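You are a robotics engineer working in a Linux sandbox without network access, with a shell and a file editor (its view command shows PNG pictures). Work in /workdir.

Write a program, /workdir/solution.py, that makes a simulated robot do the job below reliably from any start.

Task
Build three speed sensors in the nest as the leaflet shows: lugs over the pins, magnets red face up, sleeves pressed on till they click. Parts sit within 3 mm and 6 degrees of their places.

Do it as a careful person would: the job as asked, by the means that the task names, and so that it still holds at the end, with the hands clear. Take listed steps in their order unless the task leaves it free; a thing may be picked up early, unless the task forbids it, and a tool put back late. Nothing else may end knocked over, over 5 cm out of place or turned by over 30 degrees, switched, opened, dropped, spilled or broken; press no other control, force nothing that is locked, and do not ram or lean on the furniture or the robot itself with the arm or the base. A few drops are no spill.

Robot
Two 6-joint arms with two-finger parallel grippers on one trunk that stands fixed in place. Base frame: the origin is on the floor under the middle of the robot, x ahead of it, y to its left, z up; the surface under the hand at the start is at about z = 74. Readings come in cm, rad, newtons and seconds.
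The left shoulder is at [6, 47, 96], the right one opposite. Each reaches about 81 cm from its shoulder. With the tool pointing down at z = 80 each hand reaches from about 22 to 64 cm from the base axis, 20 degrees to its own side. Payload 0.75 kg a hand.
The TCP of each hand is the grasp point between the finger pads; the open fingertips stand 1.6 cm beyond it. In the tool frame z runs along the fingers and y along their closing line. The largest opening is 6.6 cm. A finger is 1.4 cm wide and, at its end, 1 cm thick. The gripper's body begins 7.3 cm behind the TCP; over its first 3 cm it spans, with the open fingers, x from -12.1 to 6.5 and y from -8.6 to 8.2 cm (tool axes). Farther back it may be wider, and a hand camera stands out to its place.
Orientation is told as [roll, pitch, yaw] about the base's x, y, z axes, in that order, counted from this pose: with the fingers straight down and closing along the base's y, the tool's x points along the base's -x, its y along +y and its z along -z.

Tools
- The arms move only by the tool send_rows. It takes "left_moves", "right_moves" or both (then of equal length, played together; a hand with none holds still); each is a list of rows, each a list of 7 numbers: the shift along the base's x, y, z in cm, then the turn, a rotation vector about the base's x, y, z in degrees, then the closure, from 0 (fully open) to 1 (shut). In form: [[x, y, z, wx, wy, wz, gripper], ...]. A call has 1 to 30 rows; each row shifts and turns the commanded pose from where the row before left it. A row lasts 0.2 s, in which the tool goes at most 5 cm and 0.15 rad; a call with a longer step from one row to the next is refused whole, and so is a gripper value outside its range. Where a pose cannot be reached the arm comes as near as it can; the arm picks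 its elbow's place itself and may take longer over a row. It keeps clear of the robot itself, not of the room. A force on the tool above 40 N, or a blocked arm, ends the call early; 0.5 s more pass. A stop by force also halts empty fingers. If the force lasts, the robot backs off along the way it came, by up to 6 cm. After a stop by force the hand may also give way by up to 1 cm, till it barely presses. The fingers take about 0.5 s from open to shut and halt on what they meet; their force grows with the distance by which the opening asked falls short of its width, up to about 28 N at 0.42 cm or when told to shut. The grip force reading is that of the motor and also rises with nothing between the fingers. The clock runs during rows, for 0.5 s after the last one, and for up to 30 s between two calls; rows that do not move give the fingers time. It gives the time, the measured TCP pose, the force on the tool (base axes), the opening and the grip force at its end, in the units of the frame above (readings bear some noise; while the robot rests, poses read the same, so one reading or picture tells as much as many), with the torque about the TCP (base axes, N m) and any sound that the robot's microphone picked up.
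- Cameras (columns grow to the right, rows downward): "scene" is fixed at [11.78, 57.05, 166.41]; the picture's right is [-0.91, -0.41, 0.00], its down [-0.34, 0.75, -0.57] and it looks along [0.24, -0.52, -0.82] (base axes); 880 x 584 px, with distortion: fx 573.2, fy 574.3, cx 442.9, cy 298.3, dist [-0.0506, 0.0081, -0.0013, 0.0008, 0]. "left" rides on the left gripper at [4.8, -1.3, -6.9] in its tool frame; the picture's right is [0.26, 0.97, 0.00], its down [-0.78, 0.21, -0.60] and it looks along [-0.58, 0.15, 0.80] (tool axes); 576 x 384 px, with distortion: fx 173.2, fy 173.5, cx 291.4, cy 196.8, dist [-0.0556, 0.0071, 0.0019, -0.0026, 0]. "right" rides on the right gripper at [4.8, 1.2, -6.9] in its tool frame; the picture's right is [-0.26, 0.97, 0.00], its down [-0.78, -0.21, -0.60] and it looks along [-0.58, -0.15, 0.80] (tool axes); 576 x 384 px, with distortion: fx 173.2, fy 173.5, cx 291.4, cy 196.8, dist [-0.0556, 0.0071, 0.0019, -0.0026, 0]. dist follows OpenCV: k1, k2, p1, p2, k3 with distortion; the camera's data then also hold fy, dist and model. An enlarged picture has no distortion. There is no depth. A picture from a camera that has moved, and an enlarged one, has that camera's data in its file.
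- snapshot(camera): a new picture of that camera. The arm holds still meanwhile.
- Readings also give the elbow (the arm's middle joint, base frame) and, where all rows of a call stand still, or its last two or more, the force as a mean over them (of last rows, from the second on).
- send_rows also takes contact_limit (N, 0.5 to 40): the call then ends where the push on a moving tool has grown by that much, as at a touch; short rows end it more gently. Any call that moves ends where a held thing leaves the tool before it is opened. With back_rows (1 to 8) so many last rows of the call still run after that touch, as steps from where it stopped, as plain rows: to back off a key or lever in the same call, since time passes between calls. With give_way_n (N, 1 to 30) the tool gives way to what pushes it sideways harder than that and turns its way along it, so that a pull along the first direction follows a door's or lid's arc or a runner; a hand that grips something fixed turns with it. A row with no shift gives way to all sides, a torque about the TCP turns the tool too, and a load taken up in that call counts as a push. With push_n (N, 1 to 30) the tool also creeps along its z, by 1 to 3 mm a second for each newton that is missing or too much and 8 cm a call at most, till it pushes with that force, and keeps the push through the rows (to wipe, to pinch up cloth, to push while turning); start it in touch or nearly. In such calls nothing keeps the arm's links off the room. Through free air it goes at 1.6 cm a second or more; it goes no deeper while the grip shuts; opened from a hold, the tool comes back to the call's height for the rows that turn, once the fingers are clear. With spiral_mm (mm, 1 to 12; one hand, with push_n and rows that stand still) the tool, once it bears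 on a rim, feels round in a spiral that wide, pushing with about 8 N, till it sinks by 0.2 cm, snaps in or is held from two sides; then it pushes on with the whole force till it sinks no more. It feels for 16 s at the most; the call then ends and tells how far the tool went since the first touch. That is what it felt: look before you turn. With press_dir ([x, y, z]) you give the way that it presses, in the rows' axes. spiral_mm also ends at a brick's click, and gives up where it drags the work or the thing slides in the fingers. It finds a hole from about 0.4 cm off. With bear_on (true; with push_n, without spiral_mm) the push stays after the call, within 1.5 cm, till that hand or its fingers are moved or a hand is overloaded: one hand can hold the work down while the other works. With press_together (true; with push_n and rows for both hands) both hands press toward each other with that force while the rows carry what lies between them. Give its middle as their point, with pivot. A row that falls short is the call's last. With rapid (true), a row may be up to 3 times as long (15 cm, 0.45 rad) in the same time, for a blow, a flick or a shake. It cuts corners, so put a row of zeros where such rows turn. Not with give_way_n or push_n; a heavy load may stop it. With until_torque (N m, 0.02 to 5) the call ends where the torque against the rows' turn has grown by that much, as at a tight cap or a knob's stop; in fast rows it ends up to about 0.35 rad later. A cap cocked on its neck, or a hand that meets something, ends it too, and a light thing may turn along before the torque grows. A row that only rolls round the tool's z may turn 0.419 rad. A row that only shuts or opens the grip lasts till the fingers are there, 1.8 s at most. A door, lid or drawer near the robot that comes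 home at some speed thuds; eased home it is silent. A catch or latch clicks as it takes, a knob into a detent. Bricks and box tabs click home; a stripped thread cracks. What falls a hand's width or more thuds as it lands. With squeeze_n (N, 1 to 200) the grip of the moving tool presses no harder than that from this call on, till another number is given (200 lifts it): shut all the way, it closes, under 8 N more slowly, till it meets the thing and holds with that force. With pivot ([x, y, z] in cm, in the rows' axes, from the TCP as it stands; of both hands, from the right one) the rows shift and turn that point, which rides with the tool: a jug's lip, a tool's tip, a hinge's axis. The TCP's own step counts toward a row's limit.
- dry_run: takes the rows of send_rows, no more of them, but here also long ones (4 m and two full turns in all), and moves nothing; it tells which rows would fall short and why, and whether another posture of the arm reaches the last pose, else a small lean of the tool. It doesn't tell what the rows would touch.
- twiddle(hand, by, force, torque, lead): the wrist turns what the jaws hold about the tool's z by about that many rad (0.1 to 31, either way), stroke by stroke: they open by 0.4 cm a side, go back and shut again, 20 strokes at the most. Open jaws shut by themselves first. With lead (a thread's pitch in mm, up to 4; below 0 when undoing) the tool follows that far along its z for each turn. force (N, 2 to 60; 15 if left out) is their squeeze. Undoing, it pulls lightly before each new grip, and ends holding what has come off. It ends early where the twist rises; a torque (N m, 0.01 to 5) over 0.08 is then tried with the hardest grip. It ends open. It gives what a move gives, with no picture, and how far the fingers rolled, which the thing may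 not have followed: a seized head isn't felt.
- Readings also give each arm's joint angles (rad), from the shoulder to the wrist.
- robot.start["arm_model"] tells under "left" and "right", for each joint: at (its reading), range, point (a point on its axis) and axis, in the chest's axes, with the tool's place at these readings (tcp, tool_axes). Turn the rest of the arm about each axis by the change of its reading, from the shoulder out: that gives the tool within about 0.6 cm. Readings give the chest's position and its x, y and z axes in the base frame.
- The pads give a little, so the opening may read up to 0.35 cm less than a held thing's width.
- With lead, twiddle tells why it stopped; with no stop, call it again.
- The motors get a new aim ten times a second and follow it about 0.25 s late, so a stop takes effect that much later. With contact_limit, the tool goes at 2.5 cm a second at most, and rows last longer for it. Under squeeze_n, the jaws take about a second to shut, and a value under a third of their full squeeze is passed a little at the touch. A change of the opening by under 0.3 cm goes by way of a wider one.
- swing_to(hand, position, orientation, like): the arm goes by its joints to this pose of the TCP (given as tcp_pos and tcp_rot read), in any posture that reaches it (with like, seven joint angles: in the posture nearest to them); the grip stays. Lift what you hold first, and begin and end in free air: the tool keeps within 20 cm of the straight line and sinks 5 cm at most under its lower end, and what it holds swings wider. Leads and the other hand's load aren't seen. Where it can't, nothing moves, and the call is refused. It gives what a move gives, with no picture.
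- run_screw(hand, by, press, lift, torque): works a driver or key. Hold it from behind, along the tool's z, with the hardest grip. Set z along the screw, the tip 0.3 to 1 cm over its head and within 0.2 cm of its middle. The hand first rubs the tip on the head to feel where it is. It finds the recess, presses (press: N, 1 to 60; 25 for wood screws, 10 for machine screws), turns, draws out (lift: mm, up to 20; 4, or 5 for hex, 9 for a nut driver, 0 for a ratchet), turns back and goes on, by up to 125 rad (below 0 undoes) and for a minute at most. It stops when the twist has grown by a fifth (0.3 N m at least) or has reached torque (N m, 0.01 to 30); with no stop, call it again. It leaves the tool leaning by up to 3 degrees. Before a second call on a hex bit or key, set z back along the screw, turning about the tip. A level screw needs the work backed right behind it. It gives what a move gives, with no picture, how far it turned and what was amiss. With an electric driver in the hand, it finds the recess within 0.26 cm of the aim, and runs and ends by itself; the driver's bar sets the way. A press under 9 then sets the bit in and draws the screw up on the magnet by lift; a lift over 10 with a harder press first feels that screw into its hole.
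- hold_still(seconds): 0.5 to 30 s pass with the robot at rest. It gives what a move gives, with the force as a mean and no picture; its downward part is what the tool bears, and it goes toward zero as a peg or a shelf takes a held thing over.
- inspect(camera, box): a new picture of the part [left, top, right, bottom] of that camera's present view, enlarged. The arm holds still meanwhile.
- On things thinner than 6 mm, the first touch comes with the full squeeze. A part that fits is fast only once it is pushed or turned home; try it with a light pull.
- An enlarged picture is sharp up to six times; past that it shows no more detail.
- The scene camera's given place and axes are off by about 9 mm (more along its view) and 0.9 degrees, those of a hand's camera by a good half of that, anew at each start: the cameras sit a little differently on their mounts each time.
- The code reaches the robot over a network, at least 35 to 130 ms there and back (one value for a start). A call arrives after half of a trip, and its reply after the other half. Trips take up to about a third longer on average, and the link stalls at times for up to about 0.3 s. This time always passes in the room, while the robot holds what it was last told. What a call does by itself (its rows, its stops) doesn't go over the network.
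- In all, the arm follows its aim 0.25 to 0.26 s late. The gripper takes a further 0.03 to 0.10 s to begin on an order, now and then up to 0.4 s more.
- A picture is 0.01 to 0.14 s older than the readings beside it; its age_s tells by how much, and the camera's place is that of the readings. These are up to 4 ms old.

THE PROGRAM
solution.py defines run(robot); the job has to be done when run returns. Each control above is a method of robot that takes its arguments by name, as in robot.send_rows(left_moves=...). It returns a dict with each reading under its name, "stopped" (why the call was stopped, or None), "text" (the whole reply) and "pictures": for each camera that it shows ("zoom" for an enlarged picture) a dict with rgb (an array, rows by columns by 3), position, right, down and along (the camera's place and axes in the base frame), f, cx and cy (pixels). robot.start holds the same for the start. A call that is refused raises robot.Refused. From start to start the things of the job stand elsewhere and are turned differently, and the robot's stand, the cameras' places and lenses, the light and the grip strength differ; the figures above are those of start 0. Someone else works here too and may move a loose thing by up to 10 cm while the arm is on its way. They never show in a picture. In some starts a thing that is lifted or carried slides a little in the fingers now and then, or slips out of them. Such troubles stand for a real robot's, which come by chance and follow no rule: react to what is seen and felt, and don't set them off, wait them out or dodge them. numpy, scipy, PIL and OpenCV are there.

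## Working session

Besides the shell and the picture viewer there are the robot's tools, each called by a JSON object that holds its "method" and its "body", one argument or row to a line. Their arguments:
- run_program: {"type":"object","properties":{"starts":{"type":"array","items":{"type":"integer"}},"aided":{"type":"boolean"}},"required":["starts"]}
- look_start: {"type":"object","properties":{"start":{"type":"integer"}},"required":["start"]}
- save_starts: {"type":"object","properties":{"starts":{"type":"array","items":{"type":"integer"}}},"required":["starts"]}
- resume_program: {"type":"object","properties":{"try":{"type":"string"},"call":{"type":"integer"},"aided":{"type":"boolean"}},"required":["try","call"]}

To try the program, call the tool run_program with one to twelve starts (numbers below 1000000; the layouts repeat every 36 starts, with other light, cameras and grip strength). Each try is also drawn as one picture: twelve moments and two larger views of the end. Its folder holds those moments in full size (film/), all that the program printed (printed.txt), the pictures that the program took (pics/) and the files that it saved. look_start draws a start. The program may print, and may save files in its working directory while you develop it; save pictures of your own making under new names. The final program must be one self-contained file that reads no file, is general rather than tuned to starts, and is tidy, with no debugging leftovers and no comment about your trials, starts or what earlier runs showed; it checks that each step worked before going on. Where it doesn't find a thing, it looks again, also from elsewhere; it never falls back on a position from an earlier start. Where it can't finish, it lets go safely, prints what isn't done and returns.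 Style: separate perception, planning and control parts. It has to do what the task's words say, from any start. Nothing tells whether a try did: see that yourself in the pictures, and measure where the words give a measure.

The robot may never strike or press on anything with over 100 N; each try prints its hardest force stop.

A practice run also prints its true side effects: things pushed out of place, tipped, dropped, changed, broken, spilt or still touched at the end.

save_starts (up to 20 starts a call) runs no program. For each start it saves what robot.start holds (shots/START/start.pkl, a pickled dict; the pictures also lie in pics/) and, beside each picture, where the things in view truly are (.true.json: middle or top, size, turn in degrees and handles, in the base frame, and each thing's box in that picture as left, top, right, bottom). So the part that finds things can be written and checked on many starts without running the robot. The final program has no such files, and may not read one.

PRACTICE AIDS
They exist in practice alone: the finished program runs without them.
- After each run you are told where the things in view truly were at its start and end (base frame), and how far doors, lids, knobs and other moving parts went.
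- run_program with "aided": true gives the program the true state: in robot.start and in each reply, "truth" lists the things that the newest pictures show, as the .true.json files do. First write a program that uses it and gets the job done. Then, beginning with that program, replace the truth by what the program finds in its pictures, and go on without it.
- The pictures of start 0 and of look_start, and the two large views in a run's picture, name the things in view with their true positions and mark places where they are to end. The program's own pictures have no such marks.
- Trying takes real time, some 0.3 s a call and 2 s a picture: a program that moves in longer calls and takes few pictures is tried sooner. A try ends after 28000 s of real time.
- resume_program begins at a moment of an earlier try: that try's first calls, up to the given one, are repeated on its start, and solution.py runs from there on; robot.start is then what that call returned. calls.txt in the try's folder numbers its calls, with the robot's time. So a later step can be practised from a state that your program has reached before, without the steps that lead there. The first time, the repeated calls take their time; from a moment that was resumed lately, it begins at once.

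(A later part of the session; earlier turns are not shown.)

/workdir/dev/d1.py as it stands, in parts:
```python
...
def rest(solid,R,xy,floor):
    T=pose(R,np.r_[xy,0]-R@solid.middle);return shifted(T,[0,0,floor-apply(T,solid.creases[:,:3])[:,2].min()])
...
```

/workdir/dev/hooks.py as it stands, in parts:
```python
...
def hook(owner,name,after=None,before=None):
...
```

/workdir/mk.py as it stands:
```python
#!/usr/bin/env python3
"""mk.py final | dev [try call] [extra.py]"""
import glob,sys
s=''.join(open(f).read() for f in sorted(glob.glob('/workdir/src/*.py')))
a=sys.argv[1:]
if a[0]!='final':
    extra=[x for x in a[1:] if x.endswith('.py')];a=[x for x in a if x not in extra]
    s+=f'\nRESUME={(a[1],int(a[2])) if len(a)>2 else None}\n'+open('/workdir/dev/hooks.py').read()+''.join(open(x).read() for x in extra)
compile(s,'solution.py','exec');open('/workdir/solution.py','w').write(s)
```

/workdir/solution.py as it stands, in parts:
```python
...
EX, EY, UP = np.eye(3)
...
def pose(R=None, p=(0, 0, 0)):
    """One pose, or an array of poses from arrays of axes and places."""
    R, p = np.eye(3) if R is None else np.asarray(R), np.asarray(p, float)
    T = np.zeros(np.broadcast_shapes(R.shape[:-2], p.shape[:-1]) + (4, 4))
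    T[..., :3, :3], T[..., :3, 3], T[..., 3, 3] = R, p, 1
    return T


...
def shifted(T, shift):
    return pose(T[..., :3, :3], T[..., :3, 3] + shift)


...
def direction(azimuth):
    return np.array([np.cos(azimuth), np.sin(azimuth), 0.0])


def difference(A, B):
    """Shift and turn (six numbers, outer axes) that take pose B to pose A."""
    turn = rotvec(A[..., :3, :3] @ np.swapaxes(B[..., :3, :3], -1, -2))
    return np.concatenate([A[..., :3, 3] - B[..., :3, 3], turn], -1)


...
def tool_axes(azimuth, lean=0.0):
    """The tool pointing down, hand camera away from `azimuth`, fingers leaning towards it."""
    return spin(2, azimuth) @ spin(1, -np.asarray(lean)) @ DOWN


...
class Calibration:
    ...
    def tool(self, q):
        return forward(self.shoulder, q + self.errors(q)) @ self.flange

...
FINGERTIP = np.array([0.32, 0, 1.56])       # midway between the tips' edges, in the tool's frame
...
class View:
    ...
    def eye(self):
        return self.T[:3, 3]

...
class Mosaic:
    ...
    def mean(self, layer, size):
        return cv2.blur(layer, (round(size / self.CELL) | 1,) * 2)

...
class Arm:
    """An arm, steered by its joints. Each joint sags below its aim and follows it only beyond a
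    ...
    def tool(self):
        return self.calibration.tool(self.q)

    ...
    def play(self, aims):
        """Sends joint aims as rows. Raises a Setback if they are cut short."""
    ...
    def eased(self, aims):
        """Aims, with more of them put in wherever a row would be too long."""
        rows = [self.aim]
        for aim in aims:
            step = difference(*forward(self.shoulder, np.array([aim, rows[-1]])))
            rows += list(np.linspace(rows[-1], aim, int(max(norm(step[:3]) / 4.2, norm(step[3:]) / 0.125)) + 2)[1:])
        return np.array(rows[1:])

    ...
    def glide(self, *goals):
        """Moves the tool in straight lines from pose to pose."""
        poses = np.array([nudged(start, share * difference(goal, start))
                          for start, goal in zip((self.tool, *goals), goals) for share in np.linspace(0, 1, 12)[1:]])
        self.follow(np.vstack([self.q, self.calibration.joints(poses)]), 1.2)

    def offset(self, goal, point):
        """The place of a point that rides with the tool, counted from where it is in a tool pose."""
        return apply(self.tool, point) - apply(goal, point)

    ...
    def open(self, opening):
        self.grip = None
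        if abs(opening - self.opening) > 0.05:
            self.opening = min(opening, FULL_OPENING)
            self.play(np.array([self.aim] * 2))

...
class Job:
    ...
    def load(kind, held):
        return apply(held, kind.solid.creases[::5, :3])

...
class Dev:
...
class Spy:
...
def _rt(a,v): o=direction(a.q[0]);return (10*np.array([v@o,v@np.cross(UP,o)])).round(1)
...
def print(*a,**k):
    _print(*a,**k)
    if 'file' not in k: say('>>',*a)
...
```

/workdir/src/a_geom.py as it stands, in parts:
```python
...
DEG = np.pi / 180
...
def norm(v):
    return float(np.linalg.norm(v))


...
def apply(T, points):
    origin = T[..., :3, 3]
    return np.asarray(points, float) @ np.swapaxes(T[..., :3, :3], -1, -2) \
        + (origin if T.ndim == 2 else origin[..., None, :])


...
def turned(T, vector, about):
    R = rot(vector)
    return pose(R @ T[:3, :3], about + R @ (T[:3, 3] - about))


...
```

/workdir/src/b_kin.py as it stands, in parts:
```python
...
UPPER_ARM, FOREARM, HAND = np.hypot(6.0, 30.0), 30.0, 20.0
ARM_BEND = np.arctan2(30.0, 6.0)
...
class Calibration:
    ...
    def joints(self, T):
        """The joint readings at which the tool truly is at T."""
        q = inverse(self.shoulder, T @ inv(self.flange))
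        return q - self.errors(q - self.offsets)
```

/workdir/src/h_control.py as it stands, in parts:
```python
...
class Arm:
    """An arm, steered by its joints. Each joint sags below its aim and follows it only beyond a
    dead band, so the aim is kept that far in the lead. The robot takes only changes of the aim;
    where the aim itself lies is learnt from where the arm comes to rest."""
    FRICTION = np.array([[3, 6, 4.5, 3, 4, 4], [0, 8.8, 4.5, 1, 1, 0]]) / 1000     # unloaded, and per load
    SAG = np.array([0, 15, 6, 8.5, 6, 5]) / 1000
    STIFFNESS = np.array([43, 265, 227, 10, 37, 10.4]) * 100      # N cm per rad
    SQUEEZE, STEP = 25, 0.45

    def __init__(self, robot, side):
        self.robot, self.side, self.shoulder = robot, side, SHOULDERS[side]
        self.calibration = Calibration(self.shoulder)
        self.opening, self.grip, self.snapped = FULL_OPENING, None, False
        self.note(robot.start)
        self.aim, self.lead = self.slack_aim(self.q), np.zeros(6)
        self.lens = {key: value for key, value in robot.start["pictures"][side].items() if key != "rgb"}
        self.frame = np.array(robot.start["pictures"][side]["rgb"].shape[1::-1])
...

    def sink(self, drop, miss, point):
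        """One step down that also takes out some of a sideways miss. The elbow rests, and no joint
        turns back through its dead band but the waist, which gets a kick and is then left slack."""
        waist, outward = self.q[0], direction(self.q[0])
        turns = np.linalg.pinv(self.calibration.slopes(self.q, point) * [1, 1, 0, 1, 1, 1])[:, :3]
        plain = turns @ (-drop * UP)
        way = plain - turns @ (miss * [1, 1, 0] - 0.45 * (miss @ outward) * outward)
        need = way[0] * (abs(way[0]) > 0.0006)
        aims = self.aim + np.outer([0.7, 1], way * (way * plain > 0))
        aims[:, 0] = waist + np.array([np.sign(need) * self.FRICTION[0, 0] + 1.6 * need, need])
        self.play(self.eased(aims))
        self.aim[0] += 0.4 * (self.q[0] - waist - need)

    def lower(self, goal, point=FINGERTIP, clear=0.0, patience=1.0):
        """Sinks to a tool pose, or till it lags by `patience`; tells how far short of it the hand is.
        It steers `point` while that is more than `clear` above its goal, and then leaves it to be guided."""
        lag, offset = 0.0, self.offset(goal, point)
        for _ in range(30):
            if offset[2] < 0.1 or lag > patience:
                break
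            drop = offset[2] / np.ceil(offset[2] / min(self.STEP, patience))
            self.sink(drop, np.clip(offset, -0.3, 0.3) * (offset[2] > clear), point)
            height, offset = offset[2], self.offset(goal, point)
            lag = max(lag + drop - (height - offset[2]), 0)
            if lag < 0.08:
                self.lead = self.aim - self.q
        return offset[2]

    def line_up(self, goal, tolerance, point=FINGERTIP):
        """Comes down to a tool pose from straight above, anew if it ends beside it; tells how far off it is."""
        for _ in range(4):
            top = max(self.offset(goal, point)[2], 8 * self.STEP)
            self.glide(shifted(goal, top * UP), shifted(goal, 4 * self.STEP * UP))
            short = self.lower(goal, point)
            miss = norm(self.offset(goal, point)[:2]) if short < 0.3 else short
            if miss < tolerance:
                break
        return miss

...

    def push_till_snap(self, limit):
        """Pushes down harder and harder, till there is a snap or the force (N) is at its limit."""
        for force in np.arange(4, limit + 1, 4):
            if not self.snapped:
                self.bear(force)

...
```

```bash
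cd /workdir && ./mk.py dev; ex(){ sed -n '/^class Arm/,/^# ====/p' $1; }; diff <(ex runs/021_start0/solution.py) <(ex dev/solution_018.py); echo ------; ex runs/021_start0/solution.py | sed -n '/def play/,/def eased/p'; python3 - <<'E'
import pickle,numpy as np
np.set_printoptions(precision=1,suppress=True,linewidth=150)
O=pickle.load(open('/workdir/runs/023_start0/x7.pkl','rb'))
for o in O[:3]+O[9:11]: print(o[0]);print(np.c_[1e3*np.diff(o[1],axis=0),o[2]])
E
```

```text
------
    def play(self, aims):
        """Sends joint aims as rows. Raises a Setback if they are cut short."""
        for first in range(0, len(aims), 30):
            batch = np.vstack([self.aim, aims[first:first + 30]])
            poses = forward(self.shoulder, batch)
            rows = [[*step[:3], *step[3:] / DEG, 1 - self.opening / FULL_OPENING]
                    for step in difference(poses[1:], poses[:-1])]
            self.note(self.robot.send_rows(**{self.side + "_moves": np.array(rows).tolist()}, squeeze_n=self.SQUEEZE))
            stopped = self.reply["stopped"] or ("out of reach" in self.reply["text"] and "out of reach")
            self.aim = self.slack_aim(self.q) if stopped else batch[-1]
            self.clicked |= "click" in self.reply["text"]
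            if self.grip is not None and self.width < 0.2 * self.grip:
                self.grip = None
                raise Lost("it has slipped out of the fingers")
            if stopped:
                raise Setback(f"the {self.side} arm was stopped: {stopped}")

    def slack_aim(self, q):
        """The aim at which the motors just hold the arm at q."""
        return q - self.SAG * joint_loads(self.shoulder, q)

    def in_band(self, lead, q):
        band = self.FRICTION[0] + self.FRICTION[1] * np.abs(joint_loads(self.shoulder, q))
        return np.clip(lead, -band, band)

    def follow(self, path, pace):
        """Moves through free air along a dense path of joint readings, at most `pace` cm a row."""
        poses = forward(self.shoulder, path)
        steps = difference(poses[1:], poses[:-1])
        lengths = np.maximum(np.linalg.norm(steps[:, :3], axis=1), 36 * np.linalg.norm(steps[:, 3:], axis=1))
        along = np.r_[0, np.cumsum(lengths + 1e-9)]
        speeds = np.ones(int(along[-1] / pace) + 3)
        speeds[[0, -1]], speeds[-2] = 0.35, 0.7
        start, aims, self.lead = self.q, [], self.aim - self.slack_aim(self.q)
        for mark in np.cumsum(speeds) / speeds.sum() * along[-1]:
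            q = np.array([np.interp(mark, along, column) for column in path.T])
            self.lead = self.in_band(self.lead + 8 * (q - start), q)
            aims, start = aims + [self.slack_aim(q) + self.lead], q
        self.play(self.eased(aims + aims[-1:]))
        self.aim = self.aim + 0.5 * np.clip(self.q - path[-1], -0.04, 0.04)

    def eased(self, aims):
high
[[-0.   8.9  0.7  0.1 -7.6 -0.1 -0.7  0.7]
 [-0.8  6.1 -1.2 -0.4 -9.9 -0.8  1.1  0.2]
 [-0.2  7.   6.4  0.4 -6.4 -7.2  0.   0.1]
 [ 0.2  7.7 -4.1  0.1 -1.6 -1.8  0.6  0.3]
 [-0.3  7.9 14.6 -0.2 -9.5 -0.3 -2.3  0.1]
 [ 0.8  9.  -1.4 -0.5 -1.5  2.9 -2.8  0.5]]
high
[[ -3.6   9.2   0.6   0.8   2.2  -5.7  -1.4  -0.7]
 [  0.7  12.   -3.   -1.6  -2.9   0.9  -1.3  -0.7]
 [ -0.4   6.2   1.8   1.6 -14.1  -0.7   0.6  -0.6]
 [  1.6  12.2  -1.5  -1.5  -3.6   2.8   0.3  -0. ]
 [  0.7   4.8  -0.6  -0.9  -2.1  -0.2   0.3   0.2]
 [ -0.2   7.3   0.7   0.1  -6.   -0.2   0.5   0.1]]
high
[[ -0.5   5.2   5.   -0.1 -11.2  -0.5  -0.2   0.3]
 [  0.4   3.    8.5   0.  -11.5   0.4  -0.2   0.5]
 [  0.6  10.5   2.5  -1.3  -2.9   0.8  -1.5   0.6]
 [ -0.2   8.8  -0.1   0.3  -4.7  -1.3  -1.5   0.5]
 [ -0.1   9.4  -0.2   0.2  -6.2  -2.1  -1.2   0.5]
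 [ -2.2   6.4   1.7  -0.3 -10.1  -9.1  -0.3  -0.8]]
high again
[[ -0.1   1.6   8.8  -0.5 -16.4   0.    0.2  -0.1]
 [  0.1   7.7   2.    0.2  -7.7   0.1   0.5  -0. ]
 [  0.1   9.2   3.3   0.8  -2.5  -0.   -0.9   0.2]
 [ -0.7   8.1  -1.4   0.3  -2.7  -0.8  -0.9  -0.1]
 [  0.4   6.8   1.6  -0.4 -13.3  -0.5   0.8   0. ]
 [ -0.2  14.3  -0.3   0.3   3.    0.8  -1.6  -0. ]]
high again
[[ -0.4   8.2  -1.3   0.5   0.1  -0.5  -2.4  -0.1]
 [  0.7   3.9   1.1  -0.9 -16.9   0.9   0.5   0.1]
 [ -0.2  12.3  -4.4   0.4  -2.9  -0.3   0.9   0.1]
 [  0.1   4.3   2.   -1.7  -1.2   0.3   0.2  -0.3]
 [ -0.5   6.9  -2.6   0.8  -7.3  -0.6   1.6  -0.4]
 [  0.    9.7   4.7  -0.9   0.7   0.2  -1.   -0.6]]
```

```bash
cd /workdir && cat > /tmp/x8.py <<'E'

def run(robot):
    Dev.log=open('log.txt','w');out=[];rng=np.random.default_rng(1);spy=Spy(robot)
    arm=Arm(robot,'right');other=Arm(robot,'left')
    other.glide(pose(tool_axes(0.0),[31,30,102]))
    def new(self, drop, miss, point,V):
        waist, outward = self.q[0], direction(self.q[0])
        poses = self.calibration.tool(self.q + 1e-4 * np.eye(7, 6, -1)) @ pose(None, point)
        turns = np.linalg.pinv(difference(poses[1:], poses[0]).T / 1e-4 * [1, 1, 0, 1, 1, 1])[:, :3]
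        plain = turns @ (-drop * UP)
        way = plain - turns @ (miss * [1, 1, 0] - 0.45 * (miss @ outward) * outward)
        need = way[0] * (abs(way[0]) > 0.0006)
        aims = self.aim + np.outer([0.7, 1], way * (way * plain > 0))
        aims[:, 0] = waist + np.array([np.sign(need) * self.FRICTION[0, 0] + 1.6 * need, need])
        self.play(self.eased(aims))
        self.aim[0] += 0.4 * (self.q[0] - waist - need)
    for name,rb,f,pre in (('old',robot,sink2,0),('old pre',robot,sink2,1),('new',robot,new,0),('old spy',spy,sink2,0),('old',robot,sink2,0)):
        arm.robot=rb;O=[];Q=[]
        for k in range(4):
            T=pose(tool_axes(.7,0),[46,-8,85]+rng.normal(0,.1,3));q=[]
            if pre: arm.glide(shifted(T,7*UP))
            arm.glide(shifted(T,5*UP),shifted(T,2.25*UP))
            for j in range(5):
                o=arm.offset(T,FINGERTIP);f(arm,.45,np.clip(o,-.3,.3),FINGERTIP,1);O.append(_rt(arm,arm.offset(T,FINGERTIP)));q.append(arm.q)
            Q+=list(np.diff(q,axis=0))
        print(name,np.sqrt((np.array(O)**2).mean(0)),1e3*np.std(Q,0))
E
cat runs/021_start0/solution.py /tmp/x8.py > solution.py
```

```text
(no output)
```

{"method": "run_program", "body": {
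  "starts": [0]
}}

```text
start 0: the program ran to its end; ended at 172 s after 125 calls; force stops 0; side effects: none; picture: runs/024_start0/film.png
truly, at the start (base frame, cm): sensor head middle [56.1, 39.6, 77.2], turned 117.0 degrees; seal ring middle [57.5, -6.5, 74.4], turned -167.0 degrees; ring magnet middle [47.3, 41.6, 74.4], turned -155.0 degrees; copper coil middle [27.1, -39.4, 74.8], turned 85.0 degrees; sensor head middle [55.7, 15.2, 77.2], turned 30.0 degrees; seal ring middle [30.2, -13.0, 74.4], turned -173.0 degrees; ring magnet middle [48.5, -5.2, 74.4], turned 179.0 degrees; copper coil middle [52.8, 7.5, 74.8], turned -8.0 degrees; sensor head middle [27.9, 39.0, 77.2], turned 88.0 degrees; seal ring middle [29.7, -1.5, 74.4], turned 157.0 degrees; ring magnet middle [32.6, 27.5, 75.2], turned 139.0 degrees; copper coil middle [55.1, -1.3, 74.8], turned -89.0 degrees; sensor sleeve middle [26.8, -22.1, 75.8], turned 98.0 degrees; sensor sleeve middle [37.8, -12.9, 75.8], turned -88.0 degrees; sensor sleeve middle [50.0, -9.7, 75.8], turned -36.0 degrees; coil kit board middle [39.5, -25.5, 74.6], turned -90.0 degrees
truly, at the end (base frame, cm): sensor head middle [56.1, 39.6, 77.2], turned 117.0 degrees; seal ring middle [57.5, -6.5, 74.4], turned -167.0 degrees; ring magnet middle [47.3, 41.6, 74.4], turned -155.0 degrees; copper coil middle [27.1, -39.4, 74.8], turned 85.0 degrees; sensor head middle [55.7, 15.2, 77.2], turned 30.0 degrees; seal ring middle [30.2, -13.0, 74.4], turned -173.0 degrees; ring magnet middle [48.5, -5.2, 74.4], turned 179.0 degrees; copper coil middle [52.8, 7.5, 74.8], turned -8.0 degrees; sensor head middle [27.9, 39.0, 77.2], turned 88.0 degrees; seal ring middle [29.7, -1.5, 74.4],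 turned 157.0 degrees; ring magnet middle [32.6, 27.5, 75.2], turned 139.0 degrees; copper coil middle [55.1, -1.3, 74.8], turned -89.0 degrees; sensor sleeve middle [26.8, -22.1, 75.8], turned 98.0 degrees; sensor sleeve middle [37.8, -12.9, 75.8], turned -88.0 degrees; sensor sleeve middle [50.0, -9.7, 75.8], turned -36.0 degrees; coil kit board middle [39.5, -25.5, 74.6], turned -90.0 degrees
old [0.55 0.45] [0.73 2.05 4.99 0.12 2.57 0.54]
old pre [0.64 0.44] [1.14 2.49 5.22 1.23 4.98 1.26]
new [1.46 0.49] [0.43 3.74 2.14 0.39 6.19 2.  ]
old spy [0.54 0.3 ] [0.5  2.03 4.16 0.6  2.66 0.83]
old [0.47 0.32] [0.28 2.82 6.43 0.28 5.86 0.76]
```

```bash
cd /workdir && python3 - <<'E'
p='src/h_control.py';s=open(p).read()
old=s[s.index('    def sink(self'):s.index('    def lower(self')]
new='''    def descent(self, q, point):
        """Joint rates that take a point down by 1 cm, and those that shift it with the elbow at rest.
        The arm only runs true while all its pitch joints turn, so the elbow bends even if the tool must nod."""
        slopes = self.calibration.slopes(q, point)
        others, down = np.linalg.pinv(slopes * [1, 1, 0, 1, 1, 1]), np.r_[-UP, 0, 0, 0]
        bend = self.DRAW / (FOREARM * np.sin(max(q[2] + ARM_BEND - np.pi / 2, 0.3) / 2))
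        bend = max(bend, np.linalg.lstsq(slopes, down, 1e-3)[0][2])
        return others @ (down - bend * slopes[:, 2]) + bend * np.eye(6)[2], others[:, :3]

    def sink(self, drop, miss, point):
        """One step down that also takes out some of a sideways miss. No joint turns back through
        its dead band but the waist, which gets a kick and is then left slack."""
        waist, outward = self.q[0], direction(self.q[0])
        rates, shifts = self.descent(self.q, point)
        way = drop * rates - shifts @ (miss * [1, 1, 0] - self.KEEP * (miss @ outward) * outward)
        need = way[0] * (abs(way[0]) > 0.0006)
        aims = self.aim + np.outer([0.7, 1], way * (way * rates > 0))
        aims[:, 0] = waist + np.array([np.sign(need) * self.FRICTION[0, 0] + 1.6 * need, need])
        self.play(self.eased(aims))
        self.aim[0] += 0.4 * (self.q[0] - waist - need)

'''
s=s.replace(old,new)
s=s.replace('''        for _ in range(4):
            top = max(self.offset(goal, point)[2], 8 * self.STEP)
            self.glide(shifted(goal, top * UP), shifted(goal, 4 * self.STEP * UP))
''','''        q, run_up = self.calibration.joints(goal), 4 * self.STEP
        nod = self.calibration.slopes(q, point)[3:] @ self.descent(q, point)[0]
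        far, near = (turned(goal, -height * nod, apply(goal, point)) for height in (2 * run_up, run_up))
        for _ in range(4):
            top = max(self.offset(goal, point)[2], 2 * run_up)
            self.glide(*(shifted(T, height * UP) for T, height in ((far, top), (far, 2 * run_up), (near, run_up))))
''')
s=s.replace("    SQUEEZE, STEP = 25, 0.45\n","    SQUEEZE, STEP, DRAW, KEEP = 25, 0.45, 0.17, 0.45\n")
open(p,'w').write(s)
E
cat > dev/x7.py <<'E'

def run(robot):
    Dev.log=open('log.txt','w');robot=Spy(robot);out=[];rng=np.random.default_rng(int(robot.start['left_tcp_pos'][0]*100))
    arm=Arm(robot,'right');other=Arm(robot,'left');tr=[]
    other.glide(pose(tool_axes(0.0),[31,30,102]))
    hook(Arm,'sink',lambda r,a,d,m,p:tr.append(np.r_[_rt(a,a.offset(T,p)),a.offset(T,p)[2],a.q]))
    for k in range(12):
        place,az,lean=[([44,-8,80],.7,0),([38,-30,80],.7,0),([46,0,80],.6,.5),([44,-12,80],-.5,.3)][k%4]
        for V in rng.permutation(4):
            arm.DRAW,arm.KEEP=[(.08,.45),(.16,.45),(.26,.45),(.16,.2)][V]
            T=pose(tool_axes(az,lean),place+rng.normal(0,.1,3));tr.clear()
            arm.glide(shifted(T,6*UP));arm.line_up(shifted(T,.9*UP),9);arm.lower(T);out.append((k%4,V,np.array(tr),difference(arm.tool,T)))
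    pickle.dump(out,open('x7.pkl','wb'));pickle.dump((Dev.views,Dev.fits,Dev.steps),open('log.pkl','wb'))
E
cat > dev/x7a.py <<'E'
import pickle,glob,sys,numpy as np
np.set_printoptions(precision=2,suppress=True,linewidth=170)
O=sum([pickle.load(open(f,'rb')) for f in glob.glob(f'/workdir/runs/{sys.argv[1]}_*/x7.pkl')],[])
rms=lambda a,ax=None:np.sqrt((a**2).mean(ax))
for V in sorted({o[1] for o in O}):
    A=np.array([o[2][-5:] for o in O if o[1]==V]);P=np.array([o[0] for o in O if o[1]==V]);D=np.array([o[3] for o in O if o[1]==V])
    print(V,len(A),'r by step',rms(A[:,:,0],0),'late by posture',np.array([rms(A[P==p,2:,0]) for p in range(4)]),'mean',A[:,2:,0].mean().round(2),'t',rms(A[:,2:,1]).round(2),'dq',1e3*np.diff(A[:,:,3:],axis=1).mean((0,1))[[1,2,4]],'tilt',rms(D[:,3:5]).round(4)*57*1.41)
E
./mk.py dev dev/x7.py
```

```text
(no output)
```

{"method": "run_program", "body": {
  "starts": [0,5]
}}

```text
start 0: the program ran to its end; ended at 647 s after 470 calls; force stops 0; side effects: none; picture: runs/025_start0/film.png
truly, at the start (base frame, cm): sensor head middle [56.1, 39.6, 77.2], turned 117.0 degrees; seal ring middle [57.5, -6.5, 74.4], turned -167.0 degrees; ring magnet middle [47.3, 41.6, 74.4], turned -155.0 degrees; copper coil middle [27.1, -39.4, 74.8], turned 85.0 degrees; sensor head middle [55.7, 15.2, 77.2], turned 30.0 degrees; seal ring middle [30.2, -13.0, 74.4], turned -173.0 degrees; ring magnet middle [48.5, -5.2, 74.4], turned 179.0 degrees; copper coil middle [52.8, 7.5, 74.8], turned -8.0 degrees; sensor head middle [27.9, 39.0, 77.2], turned 88.0 degrees; seal ring middle [29.7, -1.5, 74.4], turned 157.0 degrees; ring magnet middle [32.6, 27.5, 75.2], turned 139.0 degrees; copper coil middle [55.1, -1.3,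 74.8], turned -89.0 degrees; sensor sleeve middle [26.8, -22.1, 75.8], turned 98.0 degrees; sensor sleeve middle [37.8, -12.9, 75.8], turned -88.0 degrees; sensor sleeve middle [50.0, -9.7, 75.8], turned -36.0 degrees; coil kit board middle [39.5, -25.5, 74.6], turned -90.0 degrees
truly, at the end (base frame, cm): sensor head middle [56.1, 39.6, 77.2], turned 117.0 degrees; seal ring middle [57.5, -6.5, 74.4], turned -167.0 degrees; ring magnet middle [47.3, 41.6, 74.4], turned -155.0 degrees; copper coil middle [27.1, -39.4, 74.8], turned 85.0 degrees; sensor head middle [55.7, 15.2, 77.2], turned 30.0 degrees; seal ring middle [30.2, -13.0, 74.4], turned -173.0 degrees; ring magnet middle [48.5, -5.2, 74.4], turned 179.0 degrees; copper coil middle [52.8, 7.5, 74.8], turned -8.0 degrees; sensor head middle [27.9, 39.0, 77.2], turned 88.0 degrees; seal ring middle [29.7, -1.5, 74.4], turned 157.0 degrees; ring magnet middle [32.6, 27.5, 75.2], turned 139.0 degrees; copper coil middle [55.1, -1.3, 74.8], turned -89.0 degrees; sensor sleeve middle [26.8, -22.1, 75.8], turned 98.0 degrees; sensor sleeve middle [37.8, -12.9, 75.8], turned -88.0 degrees; sensor sleeve middle [50.0, -9.7, 75.8], turned -36.0 degrees; coil kit board middle [39.5, -25.5, 74.6], turned -90.0 degrees

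start 5: the program ran to its end; ended at 657 s after 460 calls; force stops 0; side effects: none; picture: runs/025_start5/film.png
truly, at the start (base frame, cm): sensor head middle [53.5, 15.0, 77.2], turned 35.0 degrees; seal ring middle [27.4, -31.7, 74.4], turned 115.0 degrees; ring magnet middle [38.8, 46.9, 74.4], turned -74.0 degrees; copper coil middle [50.4, -11.5, 74.8], turned 18.0 degrees; sensor head middle [53.6, -2.5, 77.2], turned 93.0 degrees; seal ring middle [57.3, 3.1, 74.4], turned 5.0 degrees; ring magnet middle [37.6, 20.2, 75.2], turned 96.0 degrees; copper coil middle [31.4, 8.1, 74.8], turned -52.0 degrees; sensor head middle [30.3, 42.9, 77.2], turned 5.0 degrees; seal ring middle [65.3, -15.9, 74.4], turned 26.0 degrees; ring magnet middle [63.6, 38.6, 74.4], turned -129.0 degrees; copper coil middle [57.9, -24.7, 74.8], turned -140.0 degrees; sensor sleeve middle [46.1, -40.5, 75.8], turned -108.0 degrees; sensor sleeve middle [27.3, -25.0, 75.8], turned -23.0 degrees; sensor sleeve middle [31.3, -7.2, 75.8], turned 34.0 degrees; coil kit board middle [39.5, -25.5, 74.6], turned -90.0 degrees
truly, at the end (base frame, cm): sensor head middle [53.5, 15.0, 77.2], turned 35.0 degrees; seal ring middle [27.4, -31.7, 74.4], turned 115.0 degrees; ring magnet middle [38.8, 46.9, 74.4], turned -74.0 degrees; copper coil middle [50.4, -11.5, 74.8], turned 18.0 degrees; sensor head middle [53.6, -2.5, 77.2], turned 93.0 degrees; seal ring middle [57.3, 3.1, 74.4], turned 5.0 degrees; ring magnet middle [37.6, 20.2, 75.2], turned 96.0 degrees; copper coil middle [31.4, 8.1, 74.8], turned -52.0 degrees; sensor head middle [30.3, 42.9, 77.2], turned 5.0 degrees; seal ring middle [65.3, -15.9, 74.4], turned 26.0 degrees; ring magnet middle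 [63.6, 38.6, 74.4], turned -129.0 degrees; copper coil middle [57.9, -24.7, 74.8], turned -140.0 degrees; sensor sleeve middle [46.1, -40.5, 75.8], turned -108.0 degrees; sensor sleeve middle [27.3, -25.0, 75.8], turned -23.0 degrees; sensor sleeve middle [31.3, -7.2, 75.8], turned 34.0 degrees; coil kit board middle [39.5, -25.5, 74.6], turned -90.0 degrees
```

```bash
cd /workdir && ./mk.py dev; python3 dev/x7a.py 025
```

```text
0 24 r by step [0.65 0.64 0.58 0.57 0.7 ] late by posture [0.71 0.48 0.71 0.54] mean -0.11 t 0.3 dq [ 5.77  2.36 -8.15] tilt 0.281295
1 24 r by step [0.63 0.85 0.77 0.52 0.56] late by posture [0.89 0.37 0.35 0.72] mean 0.09 t 0.41 dq [ 5.    2.91 -9.17] tilt 0.25718399999999997
2 24 r by step [0.57 0.62 0.42 0.57 0.76] late by posture [0.58 0.61 0.56 0.65] mean -0.03 t 0.34 dq [  4.51   5.03 -11.64] tilt 0.30540599999999996
3 24 r by step [0.51 0.8  0.74 0.69 0.69] late by posture [0.61 0.68 0.86 0.66] mean -0.02 t 0.43 dq [  5.42   3.5  -10.43] tilt 0.353628
```

```bash
cd /workdir && python3 - <<'E'
import pickle,glob,sys,numpy as np
np.set_printoptions(precision=1,suppress=True,linewidth=170)
O=sum([pickle.load(open(f,'rb')) for f in glob.glob(f'/workdir/runs/025_*/x7.pkl')],[])
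n=0
for p,V,A,D in O:
    if V in(1,2) and abs(A[:,0]).max()>1.25 and n<8:
        n+=1;d=1e3*np.diff(A[:,3:],axis=0);print(p,V,'r',A[:,0],'z',A[:,2],'\n    sh',d[:,1],'el',d[:,2],'wr',d[:,4])
E
```

```text
0 1 r [-1.5 -1.9  1.9  0.1 -0.1 -0.1  0.4  0.7] z [1.9 1.6 1.4 1.1 1.  0.5 0.4 0. ] 
    sh [6.4 1.7 0.8 2.9 7.2 2.3 6.2] el [-0.7  1.6  9.8 -0.7  2.5  0.8 -0.2] wr [ -1.8 -21.4  -6.6  -0.2  -9.7  -5.1  -6. ]
0 1 r [-1.5  0.3  0.5 -0.5 -0.4 -0.7 -0.1] z [ 2.   1.8  1.4  1.2  0.9  0.4 -0. ] 
    sh [ 1.9  6.3 -0.8  7.2  7.   3.5] el [ 2.4  1.2  9.8 -2.5  3.4  7.8] wr [-13.4  -7.6  -9.   -2.7  -9.4 -17.5]
1 2 r [-0.4 -0.3 -0.  -0.8 -1.3  0.9  0.9  0.4] z [2.3 2.  1.7 1.2 0.8 0.5 0.2 0. ] 
    sh [ 4.9  9.6  5.3 10.3  6.3  8.6  2.1] el [ 6.  -0.5 11.6  0.3  4.8  1.3  2.7] wr [-15.8  -7.2 -23.1  -6.3 -24.5 -10.   -4.7]
0 1 r [-0.6 -1.4 -1.  -0.2  0.7  0.3  0.3  0.3] z [ 2.2  1.6  1.3  0.7  0.6  0.3  0.1 -0.1] 
    sh [ 0.7  4.6  7.  -0.1  1.6  3.1  2.5] el [19.1  2.8  7.8  1.5  8.7  0.5  1.5] wr [-25.   -9.4 -20.8  -6.6 -12.3  -3.5  -4.1]
3 2 r [-1.8  0.2  0.6  0.4  0.3  0.3 -0.4] z [ 2.1  1.8  1.3  0.9  0.5  0.3 -0.1] 
    sh [0.8 8.6 2.  6.7 3.1 5.7] el [10.7  0.6 13.3  1.4  3.2  3.3] wr [-25.8  -8.1 -23.4  -6.5  -7.5  -6.3]
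0 1 r [-1.  -0.1 -0.7 -1.8 -2.6  1.   1.2  1.1] z [2.2 1.9 1.4 0.9 0.5 0.5 0.2 0. ] 
    sh [ 7.8  5.  -1.2  7.1 -0.2  4.5  4.4] el [-2.7  7.3 19.7  0.2  1.5 -0.8 -1.4] wr [ -6.1 -11.4 -23.5  -2.2 -18.4  -3.6  -1. ]
3 1 r [ 0.   0.1 -1.  -0.9 -1.7  2.5  0.8  0.1] z [2.3 1.9 1.3 1.  0.8 0.6 0.2 0.1] 
    sh [6.6 5.3 3.8 3.6 3.5 5.3 2.4] el [ 1.9 12.5  4.1  0.5  1.4  6.   1.4] wr [ -7.8 -18.3  -9.2  -0.1 -24.9  -5.5  -0.2]
0 1 r [-0.3  0.1 -0.7 -1.1 -1.5  2.   1.  -0.5] z [ 2.2  1.8  1.5  1.   0.8  0.6  0.4 -0.1] 
    sh [ 7.3  1.3  2.6  4.1  2.2 -0.2  8.7] el [ 0.1  8.4 11.3  1.7  0.6  9.6 -1.2] wr [ -7.4  -9.7 -16.7  -3.9 -19.   -9.5   1.7]
```

```bash
cd /workdir && for f in runs/022_*; do echo -n "${f#runs/022_}: "; sed 's/  */ /g;s/\[ /[/g;s/ \]/]/g' $f/log.txt | awk '/MOVE/{k=substr($4,1,1)} /grasp/{s=substr($4,1,1)} /lowered/{if($5<0.3){printf "%s%s%s,%s ", k,s,$7,$8}}'; echo; done
```

```text
start0: hl[0.8,0.3] hl[0.3,0.7] hl[-0.7,0.8] rl[0.4,0.7] rr[-0.2,-0.2] rr[1.4,-0.2] ml[0.2,0.5] ml[0.4,0.6] cr[-1.9,-0.2] cl[0.1,0.6] cr[-4.6,5.9] cl[1.1,0.3] sr[0.1,-0.3] sr[-0.9,1.] sr[1.4,-0.5] 
start1: hr[1.8,0.] hl[-0.5,-1.] hl[-2.5,-1.5] hl[-1.6,-0.9] rr[1.,-0.3] rr[-0.6,-0.] rr[0.7,-0.3] mr[0.1,-0.7] ml[-1.5,0.3] ml[-1.6,-0.2] cr[0.3,-0.4] cr[0.2,-0.1] cr[0.1,-0.7] sr[-0.1,-1.] sr[-0.2,-1.2] sr[0.7,0.1] 
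start12: hl[-0.1,-0.7] hl[-2.3,-0.4] hr[0.8,0.1] rr[0.2,0.2] rr[-0.3,-0.5] 
start15: hl[-0.4,0.8] hr[0.3,0.4] rr[0.6,-0.3] rr[0.,-0.3] rr[0.3,0.2] ml[-0.7,-0.3] ml[-2.1,0.4] 
start2: hl[0.8,0.2] rr[1.9,0.2] rr[0.6,-0.8] 
start4: hr[1.,-3.] hl[-0.6,-0.3] 
start5: hl[-1.,-0.4] hl[-0.5,0.3] hr[1.8,0.2] rr[0.7,-0.6] rl[-0.9,-0.6] rr[-0.1,1.4] ml[-0.5,0.4] ml[-1.1,0.1] ml[-0.2,0.4] cl[-0.8,-0.3] cr[0.,0.3] cr[-0.5,-1.] sr[-0.2,0.3] sl[1.,0.1] sr[0.2,0.3] 
start6: hl[-0.2,0.5] hl[-1.,0.1] hr[0.2,-1.1] rr[0.1,-0.5] rr[0.5,-1.1] rr[0.1,0.1] ml[-1.,-0.2] ml[0.3,-0.5] ml[-3.1,1.6] cr[-0.4,-0.6] cl[0.1,-0.] cr[-2.5,-0.3] sr[1.1,0.6] sr[0.,-0.8] 
```

```bash
cd /workdir && python3 - <<'E'
p='src/h_control.py';s=open(p).read()
old=s[s.index('    def descent(self'):s.index('    def push_till_snap(self')]
new='''    def descent(self, q, point, nod):
        """Joint rates that take a point down by 1 cm, and those that shift it with the elbow at rest.
        The arm only runs true while all its pitch joints turn; for that the tool may have to `nod`."""
        slopes = self.calibration.slopes(q, point)
        others, down = np.linalg.pinv(slopes * [1, 1, 0, 1, 1, 1]), np.r_[-UP, 0, 0, 0]
        bend = np.linalg.lstsq(slopes, down, 1e-3)[0][2]
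        if nod:
            bend = max(bend, 0.008 / np.sin(max(q[2] + ARM_BEND - np.pi / 2, 0.3) / 2))
        return others @ (down - bend * slopes[:, 2]) + bend * np.eye(6)[2], others[:, :3]

    def sink(self, drop, miss, point):
        """One step down that also takes out some of a sideways miss, if one is given. No joint turns
        back through its dead band but the waist, which gets a kick and is then left slack."""
        waist, outward = self.q[0], direction(self.q[0])
        rates, shifts = self.descent(self.q, point, miss.any())
        way = drop * rates - shifts @ (miss * [1, 1, 0] - 0.45 * (miss @ outward) * outward)
        need = way[0] * (abs(way[0]) > 0.0006)
        aims = self.aim + np.outer([0.7, 1], way * (way * rates > 0))
        aims[:, 0] = waist + np.array([np.sign(need) * self.FRICTION[0, 0] + 1.6 * need, need])
        self.play(self.eased(aims))
        self.aim[0] += 0.4 * (self.q[0] - waist - need)

    def lower(self, goal, point=FINGERTIP, clear=0.0, patience=1.0):
        """Sinks to a tool pose, or till it lags by `patience`; tells how far short of it the hand is.
        It steers `point` while that is more than `clear` above its goal, and then leaves it to be guided."""
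        lag, offset = 0.0, self.offset(goal, point)
        for _ in range(30):
            if offset[2] < 0.1 or lag > patience:
                break
            drop = offset[2] / np.ceil(offset[2] / min(self.STEP, 1.2 * patience))
            self.sink(drop, np.clip(offset, -0.3, 0.3) * (offset[2] > clear), point)
            height, offset = offset[2], self.offset(goal, point)
            lag = max(lag + drop - (height - offset[2]), 0)
            if lag < 0.08:
                self.lead = self.aim - self.q
        return offset[2]

    def line_up(self, goal, tolerance, point=FINGERTIP):
        """Comes down to a tool pose from straight above, anew if it ends beside it; tells how far off it is."""
        q, run_up = self.calibration.joints(goal), 4 * self.STEP
        nod = self.calibration.slopes(q, point)[3:] @ self.descent(q, point, True)[0]
        far, near = (turned(goal, -height * nod, apply(goal, point)) for height in (2 * run_up, run_up))
        for _ in range(4):
            top = max(self.offset(goal, point)[2], 2 * run_up)
            self.glide(*(shifted(T, height * UP) for T, height in ((far, top), (far, 2 * run_up), (near, run_up))))
            short = self.lower(goal, point)
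            miss = norm(self.offset(goal, point)[:2]) if short < 0.3 else short
            if miss < tolerance:
                break
        return miss

    def bear(self, force, twist=0.0):
        """Lets the fingertips push straight down with a force (N), and work to and fro about the vertical."""
        slopes = self.calibration.slopes(self.q, FINGERTIP)
        aim = self.q + self.lead - force * slopes[2] / self.STIFFNESS
        aims = list(np.linspace(self.aim, aim, int(np.abs(aim - self.aim).max() / 0.015) + 2)[1:])
        if twist:
            aims += list(aim + np.outer((1, 0, -1, 0) * 2, twist * np.linalg.pinv(slopes, 1e-3)[:, 5]))
        self.play(self.eased(aims))

    def pull_free(self):
        """Draws a held part up a little, twisting it loose from whatever it is wedged on."""
        self.bear(-3, 7 * DEG)
        self.glide(*(turned(shifted(self.tool, 0.07 * k * UP), (-1) ** k * (k < 6) * 7 * DEG * UP,
                            apply(self.tool, FINGERTIP)) for k in range(1, 7)), pace=2.5)

'''
s=s.replace(old,new)
s=s.replace("    SQUEEZE, STEP, DRAW, KEEP = 25, 0.45, 0.17, 0.45\n","    SQUEEZE, STEP = 25, 0.45\n")
open(p,'w').write(s)
E
grep -n "ease_in" src/*
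```

```text
src/i_job.py:487:        lift = arm.ease_in(tool, mouth, front)
src/i_job.py:517:        arm.ease_in(tool, lift + 0.2, FINGERTIP)
```

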